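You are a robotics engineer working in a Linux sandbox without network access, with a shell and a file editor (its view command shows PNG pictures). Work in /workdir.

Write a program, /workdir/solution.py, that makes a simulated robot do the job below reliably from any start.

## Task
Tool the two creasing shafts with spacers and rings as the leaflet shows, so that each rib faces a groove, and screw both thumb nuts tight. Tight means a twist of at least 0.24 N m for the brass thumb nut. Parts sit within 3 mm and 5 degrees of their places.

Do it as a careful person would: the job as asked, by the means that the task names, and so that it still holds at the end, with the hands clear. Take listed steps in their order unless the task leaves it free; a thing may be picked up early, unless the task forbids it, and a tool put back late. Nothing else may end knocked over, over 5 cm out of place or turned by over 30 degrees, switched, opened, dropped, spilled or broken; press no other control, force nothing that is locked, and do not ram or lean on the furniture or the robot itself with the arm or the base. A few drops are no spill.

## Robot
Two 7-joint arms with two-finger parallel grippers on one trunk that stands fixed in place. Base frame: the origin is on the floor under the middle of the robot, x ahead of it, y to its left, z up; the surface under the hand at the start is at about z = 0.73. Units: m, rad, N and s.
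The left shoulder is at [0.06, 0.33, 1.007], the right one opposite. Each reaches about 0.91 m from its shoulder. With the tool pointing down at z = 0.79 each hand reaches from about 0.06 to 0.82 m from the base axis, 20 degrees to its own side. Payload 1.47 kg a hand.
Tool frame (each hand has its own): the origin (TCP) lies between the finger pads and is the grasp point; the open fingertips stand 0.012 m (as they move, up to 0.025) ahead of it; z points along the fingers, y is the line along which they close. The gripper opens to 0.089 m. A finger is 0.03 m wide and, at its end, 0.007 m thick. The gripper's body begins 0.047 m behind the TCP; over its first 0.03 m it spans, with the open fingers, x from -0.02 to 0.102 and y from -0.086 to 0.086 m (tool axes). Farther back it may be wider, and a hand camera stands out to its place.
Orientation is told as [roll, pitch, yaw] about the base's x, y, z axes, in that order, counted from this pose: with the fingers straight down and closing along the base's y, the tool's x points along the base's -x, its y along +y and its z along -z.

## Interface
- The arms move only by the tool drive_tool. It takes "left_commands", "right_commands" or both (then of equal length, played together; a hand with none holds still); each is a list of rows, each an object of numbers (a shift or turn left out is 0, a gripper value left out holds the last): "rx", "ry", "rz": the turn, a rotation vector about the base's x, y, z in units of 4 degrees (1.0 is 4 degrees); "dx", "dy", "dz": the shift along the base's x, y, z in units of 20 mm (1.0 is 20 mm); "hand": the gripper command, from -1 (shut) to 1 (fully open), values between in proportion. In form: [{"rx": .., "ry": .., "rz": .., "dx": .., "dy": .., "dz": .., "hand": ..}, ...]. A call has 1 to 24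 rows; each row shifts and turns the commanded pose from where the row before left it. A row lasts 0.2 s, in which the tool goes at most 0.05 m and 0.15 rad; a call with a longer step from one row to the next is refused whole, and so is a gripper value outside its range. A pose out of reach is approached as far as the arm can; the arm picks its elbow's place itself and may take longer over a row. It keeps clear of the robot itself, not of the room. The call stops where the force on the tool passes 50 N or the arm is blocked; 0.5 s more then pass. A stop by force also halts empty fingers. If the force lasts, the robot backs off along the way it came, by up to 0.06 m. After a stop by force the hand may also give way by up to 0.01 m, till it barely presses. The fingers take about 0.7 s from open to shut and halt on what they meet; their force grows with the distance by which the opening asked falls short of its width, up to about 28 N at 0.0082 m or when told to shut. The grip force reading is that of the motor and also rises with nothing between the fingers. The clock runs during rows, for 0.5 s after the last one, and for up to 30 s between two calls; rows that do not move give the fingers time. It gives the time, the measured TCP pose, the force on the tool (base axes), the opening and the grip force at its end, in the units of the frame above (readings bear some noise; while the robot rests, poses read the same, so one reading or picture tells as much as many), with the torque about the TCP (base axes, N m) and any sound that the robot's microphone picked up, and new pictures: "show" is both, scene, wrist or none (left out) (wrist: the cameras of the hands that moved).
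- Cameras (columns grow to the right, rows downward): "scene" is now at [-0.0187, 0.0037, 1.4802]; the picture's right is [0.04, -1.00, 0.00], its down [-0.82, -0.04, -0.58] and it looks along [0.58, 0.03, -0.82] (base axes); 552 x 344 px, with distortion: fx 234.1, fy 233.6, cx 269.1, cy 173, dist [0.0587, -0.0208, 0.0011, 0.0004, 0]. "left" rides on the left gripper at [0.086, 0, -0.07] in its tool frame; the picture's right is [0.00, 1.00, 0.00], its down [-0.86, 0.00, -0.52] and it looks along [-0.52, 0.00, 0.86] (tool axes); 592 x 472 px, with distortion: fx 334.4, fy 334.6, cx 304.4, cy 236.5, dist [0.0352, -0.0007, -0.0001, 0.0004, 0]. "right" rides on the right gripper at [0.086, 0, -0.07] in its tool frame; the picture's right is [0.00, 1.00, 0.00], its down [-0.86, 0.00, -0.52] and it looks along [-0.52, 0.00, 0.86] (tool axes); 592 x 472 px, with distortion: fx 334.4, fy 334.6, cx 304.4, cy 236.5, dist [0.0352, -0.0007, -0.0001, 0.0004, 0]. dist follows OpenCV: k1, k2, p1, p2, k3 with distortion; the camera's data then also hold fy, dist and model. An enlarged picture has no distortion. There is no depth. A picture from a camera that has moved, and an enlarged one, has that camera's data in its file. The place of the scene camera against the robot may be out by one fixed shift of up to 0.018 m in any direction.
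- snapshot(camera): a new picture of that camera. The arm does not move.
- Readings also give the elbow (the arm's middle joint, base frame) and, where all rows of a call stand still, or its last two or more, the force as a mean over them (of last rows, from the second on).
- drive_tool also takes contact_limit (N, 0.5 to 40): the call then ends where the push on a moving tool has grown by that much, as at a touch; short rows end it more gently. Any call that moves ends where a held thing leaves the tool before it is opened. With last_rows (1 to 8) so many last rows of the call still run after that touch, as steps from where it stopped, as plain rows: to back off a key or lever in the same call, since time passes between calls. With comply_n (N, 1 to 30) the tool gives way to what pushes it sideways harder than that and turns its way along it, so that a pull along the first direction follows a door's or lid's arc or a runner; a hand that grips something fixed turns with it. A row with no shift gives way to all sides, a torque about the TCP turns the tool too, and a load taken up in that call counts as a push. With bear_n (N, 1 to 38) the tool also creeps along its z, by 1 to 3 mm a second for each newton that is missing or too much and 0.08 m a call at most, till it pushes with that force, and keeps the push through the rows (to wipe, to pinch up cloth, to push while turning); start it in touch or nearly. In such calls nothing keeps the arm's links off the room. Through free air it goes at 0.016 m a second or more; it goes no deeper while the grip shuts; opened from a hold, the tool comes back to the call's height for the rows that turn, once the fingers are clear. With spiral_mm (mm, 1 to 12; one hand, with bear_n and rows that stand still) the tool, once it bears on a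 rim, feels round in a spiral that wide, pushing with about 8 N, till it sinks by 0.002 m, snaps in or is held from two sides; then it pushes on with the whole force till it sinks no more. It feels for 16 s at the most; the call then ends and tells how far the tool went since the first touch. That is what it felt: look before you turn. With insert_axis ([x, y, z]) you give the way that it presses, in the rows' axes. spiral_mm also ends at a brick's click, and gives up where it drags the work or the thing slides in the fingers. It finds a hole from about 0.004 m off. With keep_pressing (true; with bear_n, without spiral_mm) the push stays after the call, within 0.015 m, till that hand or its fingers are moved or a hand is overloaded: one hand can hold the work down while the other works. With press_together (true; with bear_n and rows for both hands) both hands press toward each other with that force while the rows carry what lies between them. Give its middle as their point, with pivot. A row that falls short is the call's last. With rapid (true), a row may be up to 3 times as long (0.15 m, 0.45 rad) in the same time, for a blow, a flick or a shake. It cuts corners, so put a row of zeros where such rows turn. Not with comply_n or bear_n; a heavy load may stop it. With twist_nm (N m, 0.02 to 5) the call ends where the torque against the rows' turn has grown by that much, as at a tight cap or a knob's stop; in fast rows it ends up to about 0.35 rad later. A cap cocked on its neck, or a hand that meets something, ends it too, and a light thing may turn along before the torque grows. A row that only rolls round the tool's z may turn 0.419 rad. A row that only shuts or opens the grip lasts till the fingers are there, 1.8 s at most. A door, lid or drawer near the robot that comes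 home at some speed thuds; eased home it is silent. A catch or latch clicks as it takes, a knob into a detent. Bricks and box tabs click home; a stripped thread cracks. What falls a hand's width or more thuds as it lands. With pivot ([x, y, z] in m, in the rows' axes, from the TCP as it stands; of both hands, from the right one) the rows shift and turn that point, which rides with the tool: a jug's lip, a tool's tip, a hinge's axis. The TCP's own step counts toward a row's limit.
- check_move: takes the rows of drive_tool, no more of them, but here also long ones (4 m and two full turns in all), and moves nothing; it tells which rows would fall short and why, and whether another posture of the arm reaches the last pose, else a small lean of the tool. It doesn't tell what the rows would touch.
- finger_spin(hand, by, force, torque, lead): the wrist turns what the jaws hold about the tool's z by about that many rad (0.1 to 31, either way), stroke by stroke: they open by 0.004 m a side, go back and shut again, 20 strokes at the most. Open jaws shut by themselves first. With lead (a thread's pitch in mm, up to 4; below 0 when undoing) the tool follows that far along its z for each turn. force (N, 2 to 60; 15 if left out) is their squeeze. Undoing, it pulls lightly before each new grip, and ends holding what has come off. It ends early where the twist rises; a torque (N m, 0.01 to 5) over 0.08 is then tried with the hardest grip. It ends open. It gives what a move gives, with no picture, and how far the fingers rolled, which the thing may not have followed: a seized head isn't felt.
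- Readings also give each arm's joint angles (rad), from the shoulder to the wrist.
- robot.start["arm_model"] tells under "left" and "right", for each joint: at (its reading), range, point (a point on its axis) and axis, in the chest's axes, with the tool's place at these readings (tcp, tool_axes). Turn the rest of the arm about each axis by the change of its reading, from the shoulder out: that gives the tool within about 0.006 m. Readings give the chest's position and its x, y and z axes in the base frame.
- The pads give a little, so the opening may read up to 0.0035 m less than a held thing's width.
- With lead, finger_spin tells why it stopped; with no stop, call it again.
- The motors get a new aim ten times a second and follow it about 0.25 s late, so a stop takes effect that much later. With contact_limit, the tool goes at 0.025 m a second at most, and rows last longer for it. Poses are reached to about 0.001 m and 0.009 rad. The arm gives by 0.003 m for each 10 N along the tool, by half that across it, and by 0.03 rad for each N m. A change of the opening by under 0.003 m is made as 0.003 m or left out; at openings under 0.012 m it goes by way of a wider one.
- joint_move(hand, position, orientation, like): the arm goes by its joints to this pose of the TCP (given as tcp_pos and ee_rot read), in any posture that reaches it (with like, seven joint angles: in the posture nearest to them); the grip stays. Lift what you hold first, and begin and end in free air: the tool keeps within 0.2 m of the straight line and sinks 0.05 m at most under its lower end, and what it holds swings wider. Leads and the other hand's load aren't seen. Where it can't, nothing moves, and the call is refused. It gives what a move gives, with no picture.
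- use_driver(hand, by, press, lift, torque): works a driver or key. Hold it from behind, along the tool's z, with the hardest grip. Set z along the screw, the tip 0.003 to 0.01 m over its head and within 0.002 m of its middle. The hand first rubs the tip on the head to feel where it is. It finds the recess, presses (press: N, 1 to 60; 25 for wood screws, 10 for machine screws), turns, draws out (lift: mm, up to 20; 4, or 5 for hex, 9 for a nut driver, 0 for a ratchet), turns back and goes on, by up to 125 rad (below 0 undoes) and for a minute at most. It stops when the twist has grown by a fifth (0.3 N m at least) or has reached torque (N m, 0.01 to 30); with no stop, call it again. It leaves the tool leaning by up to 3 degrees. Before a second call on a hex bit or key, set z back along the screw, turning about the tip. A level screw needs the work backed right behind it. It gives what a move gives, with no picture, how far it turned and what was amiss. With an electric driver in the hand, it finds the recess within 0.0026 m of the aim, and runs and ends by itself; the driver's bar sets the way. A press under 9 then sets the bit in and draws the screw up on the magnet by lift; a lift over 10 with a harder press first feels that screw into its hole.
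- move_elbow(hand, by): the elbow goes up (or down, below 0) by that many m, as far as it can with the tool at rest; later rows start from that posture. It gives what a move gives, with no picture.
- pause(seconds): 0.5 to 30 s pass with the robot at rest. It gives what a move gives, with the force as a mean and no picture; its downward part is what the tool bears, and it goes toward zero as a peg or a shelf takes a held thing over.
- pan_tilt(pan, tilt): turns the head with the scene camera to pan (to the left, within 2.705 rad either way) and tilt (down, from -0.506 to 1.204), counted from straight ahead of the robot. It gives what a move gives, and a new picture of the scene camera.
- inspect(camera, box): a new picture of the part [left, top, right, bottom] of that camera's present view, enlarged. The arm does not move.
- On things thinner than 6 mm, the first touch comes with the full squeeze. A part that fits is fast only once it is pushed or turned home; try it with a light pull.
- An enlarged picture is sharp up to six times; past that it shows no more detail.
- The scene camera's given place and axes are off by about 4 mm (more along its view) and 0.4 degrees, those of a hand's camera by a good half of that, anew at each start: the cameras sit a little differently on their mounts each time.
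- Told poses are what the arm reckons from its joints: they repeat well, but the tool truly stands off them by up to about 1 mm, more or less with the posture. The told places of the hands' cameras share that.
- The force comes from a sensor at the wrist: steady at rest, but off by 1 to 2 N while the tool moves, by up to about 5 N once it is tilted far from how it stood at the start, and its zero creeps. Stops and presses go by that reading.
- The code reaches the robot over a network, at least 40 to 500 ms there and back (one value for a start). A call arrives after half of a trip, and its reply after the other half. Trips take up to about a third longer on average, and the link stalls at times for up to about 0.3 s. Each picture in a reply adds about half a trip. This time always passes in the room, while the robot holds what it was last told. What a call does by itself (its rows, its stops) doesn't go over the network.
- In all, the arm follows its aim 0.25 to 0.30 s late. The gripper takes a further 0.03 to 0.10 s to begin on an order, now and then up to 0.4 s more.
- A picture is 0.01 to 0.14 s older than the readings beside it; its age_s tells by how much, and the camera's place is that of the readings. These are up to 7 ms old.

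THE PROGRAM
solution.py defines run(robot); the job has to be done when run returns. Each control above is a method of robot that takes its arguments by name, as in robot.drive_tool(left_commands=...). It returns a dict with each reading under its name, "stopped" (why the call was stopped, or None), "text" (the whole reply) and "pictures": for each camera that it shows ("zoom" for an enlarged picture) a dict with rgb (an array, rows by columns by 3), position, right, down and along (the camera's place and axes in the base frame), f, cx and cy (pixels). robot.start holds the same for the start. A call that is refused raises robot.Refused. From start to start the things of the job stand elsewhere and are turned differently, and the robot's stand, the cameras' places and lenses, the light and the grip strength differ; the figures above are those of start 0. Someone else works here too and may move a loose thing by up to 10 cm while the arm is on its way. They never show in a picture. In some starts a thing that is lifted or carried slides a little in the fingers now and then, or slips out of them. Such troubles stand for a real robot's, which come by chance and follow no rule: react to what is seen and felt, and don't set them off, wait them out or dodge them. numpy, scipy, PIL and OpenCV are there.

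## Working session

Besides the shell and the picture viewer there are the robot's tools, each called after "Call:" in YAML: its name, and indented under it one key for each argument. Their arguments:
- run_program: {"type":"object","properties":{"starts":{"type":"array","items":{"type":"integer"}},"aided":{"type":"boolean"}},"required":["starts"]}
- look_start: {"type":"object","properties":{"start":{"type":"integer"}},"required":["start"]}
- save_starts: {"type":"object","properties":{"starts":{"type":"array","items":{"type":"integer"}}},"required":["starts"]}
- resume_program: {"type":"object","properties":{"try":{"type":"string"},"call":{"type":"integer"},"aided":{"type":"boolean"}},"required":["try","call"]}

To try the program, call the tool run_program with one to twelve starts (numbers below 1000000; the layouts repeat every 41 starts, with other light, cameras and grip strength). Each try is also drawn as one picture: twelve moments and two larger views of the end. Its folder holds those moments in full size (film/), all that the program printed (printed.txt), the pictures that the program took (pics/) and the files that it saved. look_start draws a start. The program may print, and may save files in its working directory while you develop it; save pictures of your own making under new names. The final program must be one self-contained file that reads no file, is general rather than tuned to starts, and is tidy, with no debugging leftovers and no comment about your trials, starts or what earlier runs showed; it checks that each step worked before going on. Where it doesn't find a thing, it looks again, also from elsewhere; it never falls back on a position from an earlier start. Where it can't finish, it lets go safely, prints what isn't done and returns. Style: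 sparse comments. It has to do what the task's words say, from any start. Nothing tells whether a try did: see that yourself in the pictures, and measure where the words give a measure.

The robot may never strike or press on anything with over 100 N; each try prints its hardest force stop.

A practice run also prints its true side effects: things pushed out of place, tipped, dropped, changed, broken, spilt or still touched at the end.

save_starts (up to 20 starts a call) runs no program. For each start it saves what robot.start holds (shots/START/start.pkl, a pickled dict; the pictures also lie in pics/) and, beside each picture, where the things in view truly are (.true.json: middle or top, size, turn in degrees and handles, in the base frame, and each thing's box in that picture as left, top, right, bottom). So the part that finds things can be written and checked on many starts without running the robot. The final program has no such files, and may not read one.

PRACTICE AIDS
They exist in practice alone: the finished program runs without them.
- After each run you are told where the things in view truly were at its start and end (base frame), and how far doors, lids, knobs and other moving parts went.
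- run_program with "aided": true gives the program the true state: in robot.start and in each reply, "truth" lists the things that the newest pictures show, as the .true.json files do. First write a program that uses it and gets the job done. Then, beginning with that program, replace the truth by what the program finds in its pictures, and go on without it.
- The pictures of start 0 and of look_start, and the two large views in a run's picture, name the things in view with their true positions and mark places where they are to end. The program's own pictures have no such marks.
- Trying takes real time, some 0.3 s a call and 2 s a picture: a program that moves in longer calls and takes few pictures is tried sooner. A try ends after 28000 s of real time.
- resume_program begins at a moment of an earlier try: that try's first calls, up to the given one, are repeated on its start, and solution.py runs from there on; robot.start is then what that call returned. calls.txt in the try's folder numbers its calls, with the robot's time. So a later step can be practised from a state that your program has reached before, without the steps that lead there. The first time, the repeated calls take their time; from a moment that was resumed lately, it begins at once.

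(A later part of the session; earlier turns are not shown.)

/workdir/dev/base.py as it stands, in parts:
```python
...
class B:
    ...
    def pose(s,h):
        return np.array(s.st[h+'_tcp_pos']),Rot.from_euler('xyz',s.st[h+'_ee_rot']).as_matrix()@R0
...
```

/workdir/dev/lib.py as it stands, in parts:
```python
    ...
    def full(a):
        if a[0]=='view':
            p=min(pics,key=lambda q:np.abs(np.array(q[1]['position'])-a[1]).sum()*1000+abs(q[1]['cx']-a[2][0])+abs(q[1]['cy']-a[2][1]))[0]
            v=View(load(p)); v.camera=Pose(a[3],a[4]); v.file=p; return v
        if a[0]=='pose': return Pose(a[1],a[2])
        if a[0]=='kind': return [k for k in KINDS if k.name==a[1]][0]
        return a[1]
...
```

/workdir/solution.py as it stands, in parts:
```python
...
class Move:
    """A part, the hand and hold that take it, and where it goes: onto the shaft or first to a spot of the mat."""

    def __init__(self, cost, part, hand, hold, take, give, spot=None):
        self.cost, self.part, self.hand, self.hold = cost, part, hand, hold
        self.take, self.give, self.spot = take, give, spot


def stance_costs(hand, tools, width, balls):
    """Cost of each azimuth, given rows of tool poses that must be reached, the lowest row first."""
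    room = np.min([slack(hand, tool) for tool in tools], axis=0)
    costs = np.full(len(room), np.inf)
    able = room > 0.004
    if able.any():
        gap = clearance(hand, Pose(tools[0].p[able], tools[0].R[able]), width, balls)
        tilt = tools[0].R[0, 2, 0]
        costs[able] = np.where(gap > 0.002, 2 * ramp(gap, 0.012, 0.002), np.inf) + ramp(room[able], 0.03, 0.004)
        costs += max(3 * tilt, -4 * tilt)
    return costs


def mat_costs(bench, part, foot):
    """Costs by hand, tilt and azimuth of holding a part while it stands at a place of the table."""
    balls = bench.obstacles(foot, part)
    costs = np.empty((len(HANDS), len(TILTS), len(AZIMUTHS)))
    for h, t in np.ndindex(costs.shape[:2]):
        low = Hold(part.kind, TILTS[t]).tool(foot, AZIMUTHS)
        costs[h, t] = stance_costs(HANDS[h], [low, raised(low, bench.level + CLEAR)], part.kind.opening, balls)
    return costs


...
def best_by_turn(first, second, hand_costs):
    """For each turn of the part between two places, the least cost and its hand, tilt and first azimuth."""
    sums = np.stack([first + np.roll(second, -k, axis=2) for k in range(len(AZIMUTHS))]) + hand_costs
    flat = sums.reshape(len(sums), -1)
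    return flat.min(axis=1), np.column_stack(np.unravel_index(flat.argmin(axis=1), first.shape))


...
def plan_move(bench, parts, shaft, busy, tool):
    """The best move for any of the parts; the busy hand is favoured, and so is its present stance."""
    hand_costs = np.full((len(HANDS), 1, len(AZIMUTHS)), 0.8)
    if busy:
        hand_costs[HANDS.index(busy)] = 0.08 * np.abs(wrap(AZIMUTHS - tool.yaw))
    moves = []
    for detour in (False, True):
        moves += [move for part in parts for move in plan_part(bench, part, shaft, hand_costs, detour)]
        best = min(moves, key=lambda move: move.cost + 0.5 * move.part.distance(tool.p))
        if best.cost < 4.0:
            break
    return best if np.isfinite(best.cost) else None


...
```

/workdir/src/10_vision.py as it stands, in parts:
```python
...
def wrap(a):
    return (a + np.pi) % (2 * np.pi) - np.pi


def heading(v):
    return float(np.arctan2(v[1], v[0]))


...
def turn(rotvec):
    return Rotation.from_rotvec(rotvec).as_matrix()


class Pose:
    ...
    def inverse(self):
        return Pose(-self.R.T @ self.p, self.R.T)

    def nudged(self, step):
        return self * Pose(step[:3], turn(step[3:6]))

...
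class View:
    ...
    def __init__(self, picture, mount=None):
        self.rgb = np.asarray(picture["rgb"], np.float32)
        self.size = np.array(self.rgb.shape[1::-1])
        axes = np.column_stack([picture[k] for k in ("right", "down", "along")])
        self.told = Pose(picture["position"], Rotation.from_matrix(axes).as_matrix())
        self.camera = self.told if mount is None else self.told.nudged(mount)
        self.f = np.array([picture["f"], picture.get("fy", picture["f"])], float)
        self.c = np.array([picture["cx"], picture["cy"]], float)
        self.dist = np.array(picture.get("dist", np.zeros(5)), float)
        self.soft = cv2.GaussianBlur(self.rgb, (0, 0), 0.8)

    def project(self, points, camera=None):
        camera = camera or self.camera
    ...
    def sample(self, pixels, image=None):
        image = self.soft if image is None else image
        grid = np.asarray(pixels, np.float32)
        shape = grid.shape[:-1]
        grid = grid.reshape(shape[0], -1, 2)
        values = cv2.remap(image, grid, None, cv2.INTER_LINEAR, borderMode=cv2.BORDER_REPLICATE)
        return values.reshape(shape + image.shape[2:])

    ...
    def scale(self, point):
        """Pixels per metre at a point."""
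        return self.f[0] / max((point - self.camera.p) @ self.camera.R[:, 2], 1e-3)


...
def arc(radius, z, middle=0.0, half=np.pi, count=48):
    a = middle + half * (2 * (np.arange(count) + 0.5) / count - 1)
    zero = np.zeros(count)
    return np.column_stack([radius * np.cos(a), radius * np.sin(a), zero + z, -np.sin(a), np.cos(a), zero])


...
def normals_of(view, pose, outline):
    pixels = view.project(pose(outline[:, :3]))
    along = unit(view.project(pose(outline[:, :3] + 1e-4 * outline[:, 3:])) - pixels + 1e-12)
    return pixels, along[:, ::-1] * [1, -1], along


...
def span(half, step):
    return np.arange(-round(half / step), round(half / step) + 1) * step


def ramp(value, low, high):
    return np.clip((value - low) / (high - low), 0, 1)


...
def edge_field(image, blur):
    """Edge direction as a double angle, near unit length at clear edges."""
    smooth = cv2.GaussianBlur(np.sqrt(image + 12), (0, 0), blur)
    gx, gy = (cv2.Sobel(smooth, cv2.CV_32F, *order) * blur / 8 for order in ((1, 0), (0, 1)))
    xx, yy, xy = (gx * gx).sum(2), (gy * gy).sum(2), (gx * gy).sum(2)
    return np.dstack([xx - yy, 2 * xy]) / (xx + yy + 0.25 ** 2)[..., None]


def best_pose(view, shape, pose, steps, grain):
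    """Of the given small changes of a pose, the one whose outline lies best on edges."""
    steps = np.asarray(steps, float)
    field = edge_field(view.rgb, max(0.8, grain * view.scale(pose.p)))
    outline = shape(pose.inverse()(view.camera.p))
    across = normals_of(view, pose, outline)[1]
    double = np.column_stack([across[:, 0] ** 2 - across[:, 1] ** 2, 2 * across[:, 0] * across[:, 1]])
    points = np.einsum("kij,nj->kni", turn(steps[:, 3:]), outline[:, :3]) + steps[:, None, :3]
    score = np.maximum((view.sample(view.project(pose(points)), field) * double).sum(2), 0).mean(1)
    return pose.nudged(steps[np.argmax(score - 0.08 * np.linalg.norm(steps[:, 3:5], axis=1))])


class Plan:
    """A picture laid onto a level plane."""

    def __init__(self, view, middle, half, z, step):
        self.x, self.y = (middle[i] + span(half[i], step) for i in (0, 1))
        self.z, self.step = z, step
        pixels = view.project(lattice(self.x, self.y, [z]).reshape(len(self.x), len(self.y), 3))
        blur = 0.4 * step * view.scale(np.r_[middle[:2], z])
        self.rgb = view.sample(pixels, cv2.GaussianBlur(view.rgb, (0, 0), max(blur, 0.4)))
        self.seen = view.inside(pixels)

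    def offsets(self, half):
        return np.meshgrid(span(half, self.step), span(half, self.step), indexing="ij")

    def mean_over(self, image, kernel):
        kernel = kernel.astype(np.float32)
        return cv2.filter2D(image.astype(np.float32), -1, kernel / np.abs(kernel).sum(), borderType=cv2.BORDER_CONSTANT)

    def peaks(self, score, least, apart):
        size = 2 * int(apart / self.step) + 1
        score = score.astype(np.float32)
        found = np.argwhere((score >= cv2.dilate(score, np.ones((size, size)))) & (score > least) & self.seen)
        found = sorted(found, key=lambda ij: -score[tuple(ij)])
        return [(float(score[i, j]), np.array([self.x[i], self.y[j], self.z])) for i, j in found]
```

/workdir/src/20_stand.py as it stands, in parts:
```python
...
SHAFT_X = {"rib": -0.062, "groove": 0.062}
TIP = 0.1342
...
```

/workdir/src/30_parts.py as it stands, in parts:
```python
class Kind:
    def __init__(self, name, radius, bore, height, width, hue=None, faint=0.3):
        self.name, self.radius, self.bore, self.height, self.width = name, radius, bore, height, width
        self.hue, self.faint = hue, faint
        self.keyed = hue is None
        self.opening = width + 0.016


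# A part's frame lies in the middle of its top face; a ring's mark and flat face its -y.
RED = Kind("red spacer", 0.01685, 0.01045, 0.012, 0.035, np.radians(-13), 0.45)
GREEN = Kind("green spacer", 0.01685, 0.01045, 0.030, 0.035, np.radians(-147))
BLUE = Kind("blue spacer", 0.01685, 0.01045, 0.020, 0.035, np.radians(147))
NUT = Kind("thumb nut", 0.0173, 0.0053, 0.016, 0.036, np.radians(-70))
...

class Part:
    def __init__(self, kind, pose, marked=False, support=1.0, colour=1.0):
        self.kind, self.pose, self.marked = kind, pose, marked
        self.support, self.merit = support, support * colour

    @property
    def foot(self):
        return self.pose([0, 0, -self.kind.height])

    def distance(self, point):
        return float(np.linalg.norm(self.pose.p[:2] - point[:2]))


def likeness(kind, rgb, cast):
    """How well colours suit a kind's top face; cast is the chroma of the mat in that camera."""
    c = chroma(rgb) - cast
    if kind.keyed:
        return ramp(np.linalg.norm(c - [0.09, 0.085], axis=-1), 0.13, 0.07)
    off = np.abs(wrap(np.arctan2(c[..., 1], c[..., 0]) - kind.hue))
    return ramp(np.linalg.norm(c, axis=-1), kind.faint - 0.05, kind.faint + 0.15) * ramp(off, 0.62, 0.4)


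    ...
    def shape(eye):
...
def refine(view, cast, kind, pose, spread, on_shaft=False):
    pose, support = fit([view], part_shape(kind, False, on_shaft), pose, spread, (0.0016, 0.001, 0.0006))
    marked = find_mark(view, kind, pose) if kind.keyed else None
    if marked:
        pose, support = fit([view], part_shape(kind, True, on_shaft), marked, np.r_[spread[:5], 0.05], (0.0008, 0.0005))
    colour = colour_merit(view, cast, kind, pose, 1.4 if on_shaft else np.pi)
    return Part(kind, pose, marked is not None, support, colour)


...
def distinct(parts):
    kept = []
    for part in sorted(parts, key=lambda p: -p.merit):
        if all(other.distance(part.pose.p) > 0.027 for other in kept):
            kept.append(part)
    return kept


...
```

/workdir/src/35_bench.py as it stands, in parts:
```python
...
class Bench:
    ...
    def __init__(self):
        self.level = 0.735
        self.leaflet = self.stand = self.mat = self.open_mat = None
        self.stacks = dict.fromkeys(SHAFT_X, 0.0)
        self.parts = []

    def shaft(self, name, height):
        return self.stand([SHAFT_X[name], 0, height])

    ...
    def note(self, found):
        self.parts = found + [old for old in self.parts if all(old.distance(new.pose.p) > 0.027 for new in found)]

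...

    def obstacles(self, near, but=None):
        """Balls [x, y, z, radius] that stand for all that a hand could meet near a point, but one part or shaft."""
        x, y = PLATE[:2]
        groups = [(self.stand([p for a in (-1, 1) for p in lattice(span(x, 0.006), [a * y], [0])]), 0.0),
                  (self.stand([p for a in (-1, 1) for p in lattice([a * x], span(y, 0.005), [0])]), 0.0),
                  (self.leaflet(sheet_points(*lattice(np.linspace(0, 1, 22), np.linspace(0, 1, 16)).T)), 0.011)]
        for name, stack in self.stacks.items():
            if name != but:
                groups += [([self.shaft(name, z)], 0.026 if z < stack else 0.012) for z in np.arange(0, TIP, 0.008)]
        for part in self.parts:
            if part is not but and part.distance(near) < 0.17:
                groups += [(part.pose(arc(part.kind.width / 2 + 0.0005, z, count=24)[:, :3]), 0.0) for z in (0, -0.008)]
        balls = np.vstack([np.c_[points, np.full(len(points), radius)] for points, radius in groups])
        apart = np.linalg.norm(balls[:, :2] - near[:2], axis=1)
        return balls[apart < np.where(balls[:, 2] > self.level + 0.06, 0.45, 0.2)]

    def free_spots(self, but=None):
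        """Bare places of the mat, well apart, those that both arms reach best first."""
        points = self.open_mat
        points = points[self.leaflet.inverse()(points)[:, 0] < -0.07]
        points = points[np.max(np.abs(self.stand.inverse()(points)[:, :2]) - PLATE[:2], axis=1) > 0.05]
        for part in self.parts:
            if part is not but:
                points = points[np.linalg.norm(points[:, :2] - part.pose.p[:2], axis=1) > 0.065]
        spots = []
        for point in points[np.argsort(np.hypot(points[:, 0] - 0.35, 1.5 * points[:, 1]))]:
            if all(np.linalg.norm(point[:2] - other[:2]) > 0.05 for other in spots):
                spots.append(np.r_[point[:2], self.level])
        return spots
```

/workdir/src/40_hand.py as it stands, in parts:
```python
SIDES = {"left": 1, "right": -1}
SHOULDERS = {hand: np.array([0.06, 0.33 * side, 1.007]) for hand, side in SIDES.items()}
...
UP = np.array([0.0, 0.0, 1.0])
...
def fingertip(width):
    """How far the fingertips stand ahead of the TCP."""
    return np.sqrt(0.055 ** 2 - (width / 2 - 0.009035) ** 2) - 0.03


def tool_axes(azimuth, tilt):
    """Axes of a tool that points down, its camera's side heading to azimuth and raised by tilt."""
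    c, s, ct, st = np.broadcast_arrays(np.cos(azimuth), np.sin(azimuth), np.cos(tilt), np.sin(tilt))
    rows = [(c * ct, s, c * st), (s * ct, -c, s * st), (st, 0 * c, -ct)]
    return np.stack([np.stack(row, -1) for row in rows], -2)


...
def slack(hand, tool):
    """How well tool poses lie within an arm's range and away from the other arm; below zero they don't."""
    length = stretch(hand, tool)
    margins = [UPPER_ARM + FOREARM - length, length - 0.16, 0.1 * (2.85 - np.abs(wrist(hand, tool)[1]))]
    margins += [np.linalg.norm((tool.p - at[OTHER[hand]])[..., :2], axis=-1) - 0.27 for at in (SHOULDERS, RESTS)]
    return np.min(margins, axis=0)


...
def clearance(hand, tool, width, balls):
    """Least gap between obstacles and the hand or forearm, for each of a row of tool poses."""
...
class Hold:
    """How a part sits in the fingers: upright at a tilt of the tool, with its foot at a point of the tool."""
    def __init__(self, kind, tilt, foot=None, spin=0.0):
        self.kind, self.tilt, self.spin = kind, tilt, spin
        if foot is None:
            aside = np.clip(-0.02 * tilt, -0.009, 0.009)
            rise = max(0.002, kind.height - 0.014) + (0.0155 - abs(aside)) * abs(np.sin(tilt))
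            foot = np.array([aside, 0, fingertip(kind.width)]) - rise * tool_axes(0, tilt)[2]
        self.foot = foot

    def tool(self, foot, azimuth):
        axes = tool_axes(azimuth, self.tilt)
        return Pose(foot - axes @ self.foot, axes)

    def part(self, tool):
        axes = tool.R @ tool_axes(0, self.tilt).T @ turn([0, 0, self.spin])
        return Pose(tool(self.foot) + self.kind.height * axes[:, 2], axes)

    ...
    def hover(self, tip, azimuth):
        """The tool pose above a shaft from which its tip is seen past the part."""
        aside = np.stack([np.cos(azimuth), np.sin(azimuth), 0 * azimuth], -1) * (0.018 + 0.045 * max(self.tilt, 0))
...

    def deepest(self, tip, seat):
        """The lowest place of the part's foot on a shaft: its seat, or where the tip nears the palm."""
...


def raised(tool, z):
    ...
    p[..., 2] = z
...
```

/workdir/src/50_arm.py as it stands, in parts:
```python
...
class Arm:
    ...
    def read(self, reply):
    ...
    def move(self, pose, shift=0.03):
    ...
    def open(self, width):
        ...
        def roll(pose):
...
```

View /workdir/pics/a.png

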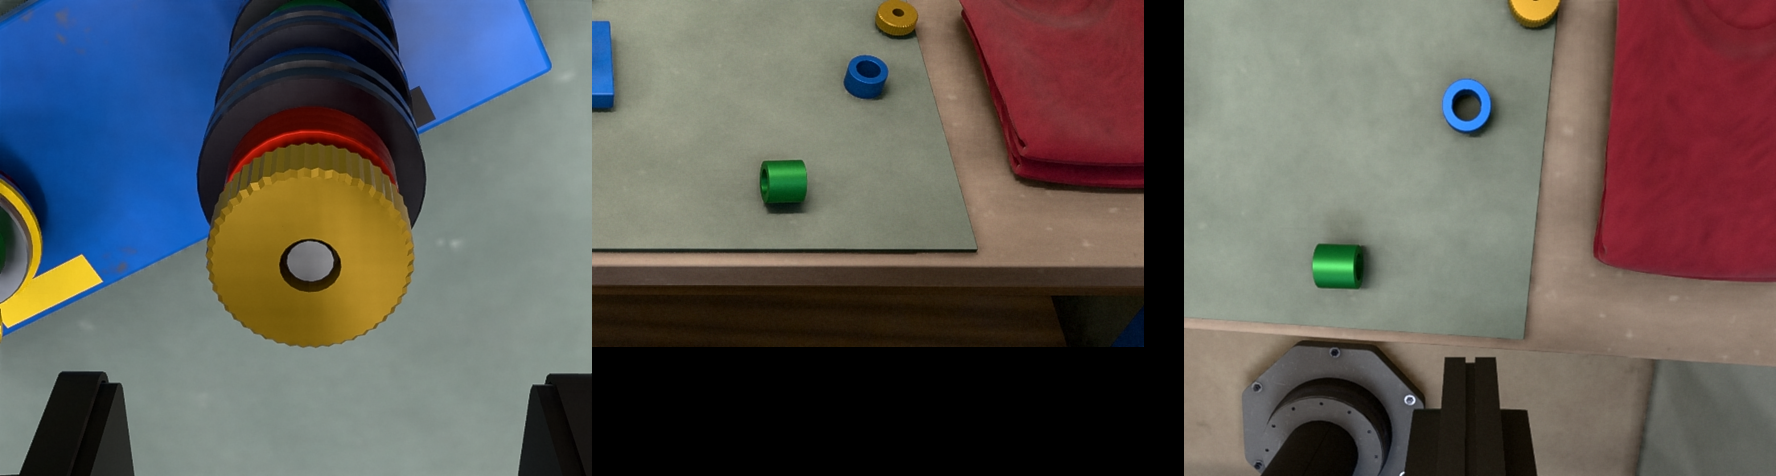

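```bash
cd /workdir; cp -r src dev/src_v1; python3 - <<'E'
import re
def sub(f,a,b,n=1):
    s=open(f).read(); assert s.count(a)>=1,(f,a); open(f,'w').write(s.replace(a,b) if n==0 else s.replace(a,b,n))
# vision: scored pose search with a cached edge field
f='src/10_vision.py'
sub(f,'''        self.soft = cv2.GaussianBlur(self.rgb, (0, 0), 0.8)
''','''        self.soft = cv2.GaussianBlur(self.rgb, (0, 0), 0.8)
        self.fields = {}
''')
s=open(f).read()
a=s.index('def best_pose'); b=s.index('class Plan')
s=s[:a]+'''def edge_scores(view, shape, pose, steps, grain):
    """How well the outline lies on edges after each of the given small changes of a pose."""
    blur = round(max(0.8, grain * view.scale(pose.p)), 1)
    if blur not in view.fields:
        view.fields[blur] = edge_field(view.rgb, blur)
    outline = shape(pose.inverse()(view.camera.p))
    across = normals_of(view, pose, outline)[1]
    double = np.column_stack([across[:, 0] ** 2 - across[:, 1] ** 2, 2 * across[:, 0] * across[:, 1]])
    points = np.einsum("kij,nj->kni", turn(steps[:, 3:]), outline[:, :3]) + steps[:, None, :3]
    return np.maximum((view.sample(view.project(pose(points)), view.fields[blur]) * double).sum(2), 0).mean(1)


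def best_pose(view, shape, pose, steps, grain):
    scores = edge_scores(view, shape, pose, steps, grain) - 0.08 * np.linalg.norm(steps[:, 3:5], axis=1)
    return pose.nudged(steps[scores.argmax()])


'''+s[b:]
open(f,'w').write(s)

f='src/30_parts.py'
s=open(f).read()
a=s.index('class Part:'); b=s.index('def likeness')
s=s[:a]+'''class Part:
    """A part posed by the face that was seen; if it is inverted, that face is its underside."""

    def __init__(self, kind, pose, inverted=False, support=1.0, colour=1.0):
        self.kind, self.pose, self.inverted = kind, pose, inverted
        self.support, self.merit = support, support * colour
        self.marked = kind.keyed and not inverted
        self.flat = pose.lean < 0.33
        self.middle, self.foot = pose([0, 0, -kind.height / 2]), pose([0, 0, -kind.height])

    def distance(self, point):
        return float(np.linalg.norm((self.middle - point)[:2]))


'''+s[b:]
s=s.replace('return Part(kind, pose, marked is not None, support, colour)','return Part(kind, pose, kind.keyed and not marked, support, colour)')
s=s.replace('other.distance(part.pose.p) > 0.027','other.distance(part.middle) > 0.027')
s=s.replace('''        self.opening = width + 0.016
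''','''        self.opening = width + 0.016

    def resting(self, lean):
        """Height of the part's middle when it touches the table at a lean."""
        return 0.48 * self.width * abs(np.sin(lean)) + 0.5 * self.height * abs(np.cos(lean))
''')
open(f,'w').write(s)

f='src/35_bench.py'
sub(f,'old.distance(new.pose.p)','old.distance(new.middle)')
sub(f,'def obstacles(self, near, but=None):','def obstacles(self, near, but=None, within=0.2):')
sub(f,'''part.distance(near) < 0.17:
                groups += [(part.pose(arc(part.kind.width / 2 + 0.0005, z, count=24)[:, :3]), 0.0) for z in (0, -0.008)]''',
'''part.distance(near) < within:
                depths = (0, 0.008) if part.flat else np.linspace(0, part.kind.height, 3)
                groups += [(part.pose(arc(part.kind.width / 2 + 0.0005, -z, count=24)[:, :3]), 0.0) for z in depths]''')
sub(f,'0.45, 0.2)]','0.45, within)]')
sub(f,'part.pose.p[:2], axis=1) > 0.065','part.middle[:2], axis=1) > 0.065')
sub(f,'''        self.parts = []
''','''        self.parts, self.strays = [], set()
''')

f='src/40_hand.py'
sub(f,'rise = max(0.002, kind.height - 0.014) +','rise = max(0.004 if kind is NUT else 0.002, kind.height - 0.014) +')
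sub(f,'''    def tool(self, foot, azimuth):''','''    @classmethod
    def above(cls, kind, tilt, middle, height):
        """The hold in which a point of the tool, the part's middle, is at a height above the foot."""
        return cls(kind, tilt, middle - height * tool_axes(0, tilt)[2])

    def tool(self, foot, azimuth):''')
E
cat > src/45_plan.py <<'E'
TILTS = (0.0, 0.06, 0.12, -0.12, 0.19, 0.27, -0.25, 0.38, -0.38, 0.5)
STEEPEST = 1.05
AZIMUTHS = np.linspace(0, 2 * np.pi, 32, endpoint=False)
# To the pads a ring is eight-sided: a grip between a corner and a side lets it snap round.
FACET_COSTS = np.tile([0.4, 2.5, 0.0, 2.5], 8)
HANDS = tuple(SIDES)
CLEAR, CARRY = 0.115, 0.222


class Move:
    """A part, the hand and hold that take it, and where it goes: onto the shaft or first to a spot of the mat."""

    def __init__(self, cost, part, hand, hold, take, give, spot=None, release=None):
        self.cost, self.part, self.hand, self.hold = cost, part, hand, hold
        self.take, self.give, self.spot, self.release = take, give, spot, release


def stance_costs(hand, tools, width, balls):
    """Cost of each azimuth, given rows of tool poses that must be reached, the lowest row first."""
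    room = np.min([slack(hand, tool) for tool in tools], axis=0)
    costs = np.full(len(room), np.inf)
    able = room > 0.004
    if able.any():
        gap = clearance(hand, Pose(tools[0].p[able], tools[0].R[able]), width, balls)
        crowding = np.select([gap > 0.002, gap > -0.002], [2 * ramp(gap, 0.012, 0.002), 20 - 2000 * gap], np.inf)
        costs[able] = crowding + ramp(room[able], 0.03, 0.004)
    return costs


def tilt_cost(tilt):
    return max(3 * tilt, -4 * tilt)


def table_costs(hand, hold, foot, azimuths, balls):
    low = hold.tool(foot, np.asarray(azimuths))
    return stance_costs(hand, [low, raised(low, foot[2] + CLEAR)], hold.kind.opening, balls)


def mat_costs(bench, part, foot, azimuths):
    """Costs by hand, tilt and azimuth of holding a part while it stands at a place of the table."""
    balls = bench.obstacles(foot, part)
    return np.array([[table_costs(hand, Hold(part.kind, tilt), foot, azimuths, balls) + tilt_cost(tilt)
                      for tilt in TILTS] for hand in HANDS])


def shaft_costs(bench, hand, hold, shaft, azimuths):
    tip, azimuths = bench.shaft(shaft, TIP), np.asarray(azimuths)
    low = hold.tool(hold.deepest(tip, bench.shaft(shaft, bench.stacks[shaft])[2]), azimuths)
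    tools = [low, hold.tool(tip, azimuths), hold.hover(tip, azimuths)]
    costs = stance_costs(hand, tools, hold.kind.opening, bench.obstacles(tip, shaft))
    return costs + tilt_cost(hold.tilt) + 9 * (hold.tilt > 0.4)


def best_by_turn(first, second):
    """For each turn of the part between two places, the least cost and its hand, tilt and first azimuth."""
    flat = np.stack([(first + np.roll(second, -k, axis=2)).ravel() for k in range(len(AZIMUTHS))])
    return flat.min(axis=1), np.column_stack(np.unravel_index(flat.argmin(axis=1), first.shape))


def plan_part(bench, part, shaft, effort, detour):
    """Ways for an upright part onto a shaft, either straight or by way of a spot of the mat."""
    keyed = part.kind.keyed
    azimuths = AZIMUTHS + keyed * part.pose.yaw
    offset = keyed * (bench.stand.yaw - part.pose.yaw)
    take = mat_costs(bench, part, part.foot, azimuths) + keyed * FACET_COSTS
    take += np.array([[effort(hand, azimuths)] for hand in HANDS])
    give = np.array([[shaft_costs(bench, hand, Hold(part.kind, tilt), shaft, azimuths + offset)
                      for tilt in TILTS] for hand in HANDS])
    turns = np.arange(len(AZIMUTHS))
    turning = 0.05 * np.abs(wrap(AZIMUTHS))
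    legs = []
    if not detour:
        costs, ways = best_by_turn(take, give)
        legs.append((np.where(turns == 0, costs, np.inf) if keyed else costs + turning, ways, offset, None))
    for spot in bench.free_spots(part)[:14] if detour else ():
        there = mat_costs(bench, part, spot, azimuths)
        costs, ways = best_by_turn(take - 0.7 * keyed * FACET_COSTS, there)
        onward = best_by_turn(there, give + keyed * FACET_COSTS)[0]
        legs.append((costs + turning + (onward[-turns] if keyed else onward.min()) + 2.5, ways, 0.0, spot))
    moves = []
    for costs, ways, offset, spot in legs:
        k = costs.argmin()
        h, t, a = ways[k]
        give_at = azimuths[a] + AZIMUTHS[k] + offset
        moves.append(Move(costs[k], part, HANDS[h], Hold(part.kind, TILTS[t]), azimuths[a], give_at, spot))
    return moves


def plan_release(bench, hand, hold, but=None):
    """The cost, spot and azimuth at which a hand best sets down what it holds."""
    options = [(np.inf, None, None)]
    for spot in bench.free_spots(but)[:30]:
        outward, distance = heading(spot - SHOULDERS[hand]), np.linalg.norm((spot - SHOULDERS[hand])[:2])
        steep = hold.tilt > 0.55
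        if not steep or distance > 0.44:
            azimuths = outward + (np.zeros(1) if steep else span(1.5, 0.5))
            costs = table_costs(hand, hold, spot, azimuths, bench.obstacles(spot, but, 0.4))
            rank = 0.03 * len(options) + 10 * max(distance - 0.55, 0)
            options.append((costs.min() + rank, spot, azimuths[costs.argmin()]))
    return min(options, key=lambda option: option[0])


def plan_righting(bench, part, effort):
    """Ways to set a toppled part on its foot, or an inverted one on its rim, by tilting the hand."""
    kind, lean = part.kind, part.pose.lean
    foot, height = np.r_[part.middle[:2], bench.level], part.middle[2] - bench.level
    facing = heading(part.pose.R[:, 2])
    if part.flat:
        ways = [(azimuth, np.pi / 2, 0) for azimuth in AZIMUTHS[::2]]
    else:
        wrong = 0 if kind in (RED, GREEN, BLUE) else 5
        ways = [(facing, lean, wrong * part.inverted), (facing + np.pi, np.pi - lean, wrong * (not part.inverted))]
    azimuths, angles, extras = np.array(ways).T
    balls, aside, moves = bench.obstacles(foot, part), 0.004 * part.flat, []
    for hand in HANDS:
        options = []
        for tilt in (-0.52, *TILTS):
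            depth = (height - 0.002 - abs((0.0155 + np.sign(tilt) * aside) * np.sin(tilt))) / np.cos(tilt)
            middle = np.array([aside, 0, fingertip(kind.width) - min(depth, 0.011)])
            hold = Hold.above(kind, tilt, middle, height)
            short = np.maximum(tilt + angles - STEEPEST, 0)
            idle = short > (0.05 if part.flat else 0.65)
            costs = table_costs(hand, hold, foot, azimuths, balls) + effort(hand, azimuths) + extras
            costs += np.where(idle, 8 + tilt_cost(tilt), 2 * np.abs(short - 0.15 * (not part.flat)))
            k = costs.argmin()
            options.append((costs[k], hold, middle, azimuths[k], 0.0 if idle[k] else angles[k] - short[k], short[k]))
        cost, hold, middle, take, angle, short = min(options, key=lambda option: option[0])
        if angle:
            tilt = hold.tilt + angle
            corner = (0.0155 + aside) * abs(np.sin(tilt)) + (fingertip(kind.width) - middle[2]) * np.cos(tilt)
            release = Hold.above(kind, tilt, middle, max(kind.resting(np.pi / 2 if part.flat else short), corner))
        else:
            release = hold
        more, spot, give = plan_release(bench, hand, release, part)
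        moves.append(Move(cost + more + 3, part, hand, hold, take, give, spot, release))
    return moves


def plan_move(bench, parts, shaft, busy, tool):
    """The best move for any of the parts; the busy hand is favoured, and so is its present stance."""
    def effort(hand, azimuths):
        return 0.08 * np.abs(wrap(azimuths - tool.yaw)) if hand == busy else np.full(len(azimuths), 0.8)

    def rank(move):
        hemmed_in = min(move.part.distance(bench.shaft(name, 0)) for name in SHAFT_X) < 0.1
        return move.cost + 0.5 * move.part.distance(tool.p) - 6 * hemmed_in

    ready = [part for part in parts if part.flat and not part.inverted]
    moves = [move for part in parts if part not in ready for move in plan_righting(bench, part, effort)]
    for detour in (False, True):
        moves += [move for part in ready for move in plan_part(bench, part, shaft, effort, detour)]
        best = min(moves, key=rank)
        if best.cost < 4.0:
            break
    return best if np.isfinite(best.cost) else None


def plan_strokes(bench, shaft, busy):
    """The hand, hold and first and last azimuth of the longest strokes that can be given to a nut."""
    seat = bench.shaft(shaft, bench.stacks[shaft])
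    balls, options = bench.obstacles(seat, shaft), []
    for hand in HANDS:
        azimuths = heading(seat - SHOULDERS[hand]) + span(2.7, 0.1)
        for tilt in TILTS[:7]:
            hold = Hold(NUT, tilt)
            tools = [hold.tool(seat + height * UP, azimuths) for height in (0, 0.035)]
            free = stance_costs(hand, tools, NUT.opening, balls) < 2.0
            edges = np.flatnonzero(np.diff(np.r_[0, free, 0])).reshape(-1, 2)
            for low, high in edges:
                merit = 0.1 * (high - low) - 4 * abs(tilt) + 0.7 * (hand == busy)
                if high - low > 7:
                    options.append((merit, hand, hold, azimuths[high - 1], azimuths[low]))
    return max(options, key=lambda option: option[0])[1:] if options else None
E
sed -n 1,200p dev/t4.py
```

```text
from lib import *
import time,sys
K={k.name:k for k in KINDS}; K['brass thumb nut']=NUT
LF={0:(.684,.06),1:(.793,-.043),2:(.827,-.105),3:(.779,-.107),4:(.83,-.0),5:(.768,-.087),6:(.677,.008),7:(.821,-.041),8:(.787,.014),9:(.767,-.051),10:(.636,-.048),11:(.767,.026),12:(.76,.141),13:(.671,-.048),14:(.727,.003),15:(.725,-.049),16:(.715,-.04),17:(.584,-.202),18:(.624,-.049),19:(.782,.059),20:(.88,.037),21:(.851,.076),22:(.795,-.013),23:(.761,-.051),24:(.738,-.1),25:(.766,-.048),26:(.83,-.046),27:(.853,.021),28:(.823,.009),29:(.677,-.092),30:(.764,-.124),31:(.826,-.046),32:(.719,-.052),33:(.721,.05),34:(.737,.109),35:(.826,-.036),36:(.749,.015),37:(.75,0),38:(.734,-.108),39:(.827,.145)}
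def bench_of(s):
    T=truth(s); b=Bench(); b.level=0.736
    st=[t for t in T if 'stand' in t['name']][0]
    b.stand=upright([*st['centre'][:2],0.756],np.radians(st['yaw'])); b.leaflet=upright([LF[s][0]-0.01,LF[s][1],0.736])
    b.parts=[Part(K[t['name']],upright([*t['centre'][:2],0.736+K[t['name']].height],np.radians(t['yaw'])),True) for t in T if t['name'] in K]
    g=b.leaflet(lattice(np.arange(-0.33,0.1,0.015),span(0.36,0.015),[0]))
    for p in b.parts: g=g[np.linalg.norm(g[:,:2]-p.pose.p[:2],axis=1)>0.06]
    b.open_mat=g
    return b
if __name__=='__main__':
  for s in range(int(sys.argv[1]),int(sys.argv[2])):
    b=bench_of(s); busy=None; tool=Pose([.4,0,1]); out=[]; t0=time.time(); nut=b.loose(NUT)
    for step in (RED,0,GREEN,0,BLUE,0,RED,NUT):
        for shaft in SHAFT_X:
            kind=step or {'rib':RIB,'groove':GROOVE}[shaft]
            if kind is NUT and not b.loose(kind): b.parts+=nut
            for n in range(4):
                if not b.loose(kind): out.append('?'); break
                m=plan_move(b,b.loose(kind),shaft,busy,tool)
                if m is None: out.append('FAIL:'+kind.name); break
                busy=m.hand; b.forget(m.part)
                out.append(f"{m.hand[0]}{np.degrees(m.hold.tilt):.0f}{'>' if m.spot is not None else ''}"+(f'({m.cost:.1f})' if m.cost>4.5 else ''))
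                if m.spot is None: tool=m.hold.hover(b.shaft(shaft,TIP),m.give); break
                tool=m.hold.tool(m.spot,m.give); b.parts.append(Part(kind,m.hold.part(tool),True))
            b.stacks[shaft]+=kind.height
    print(s,' '.join(out),f'{time.time()-t0:.0f}s',flush=True)
```

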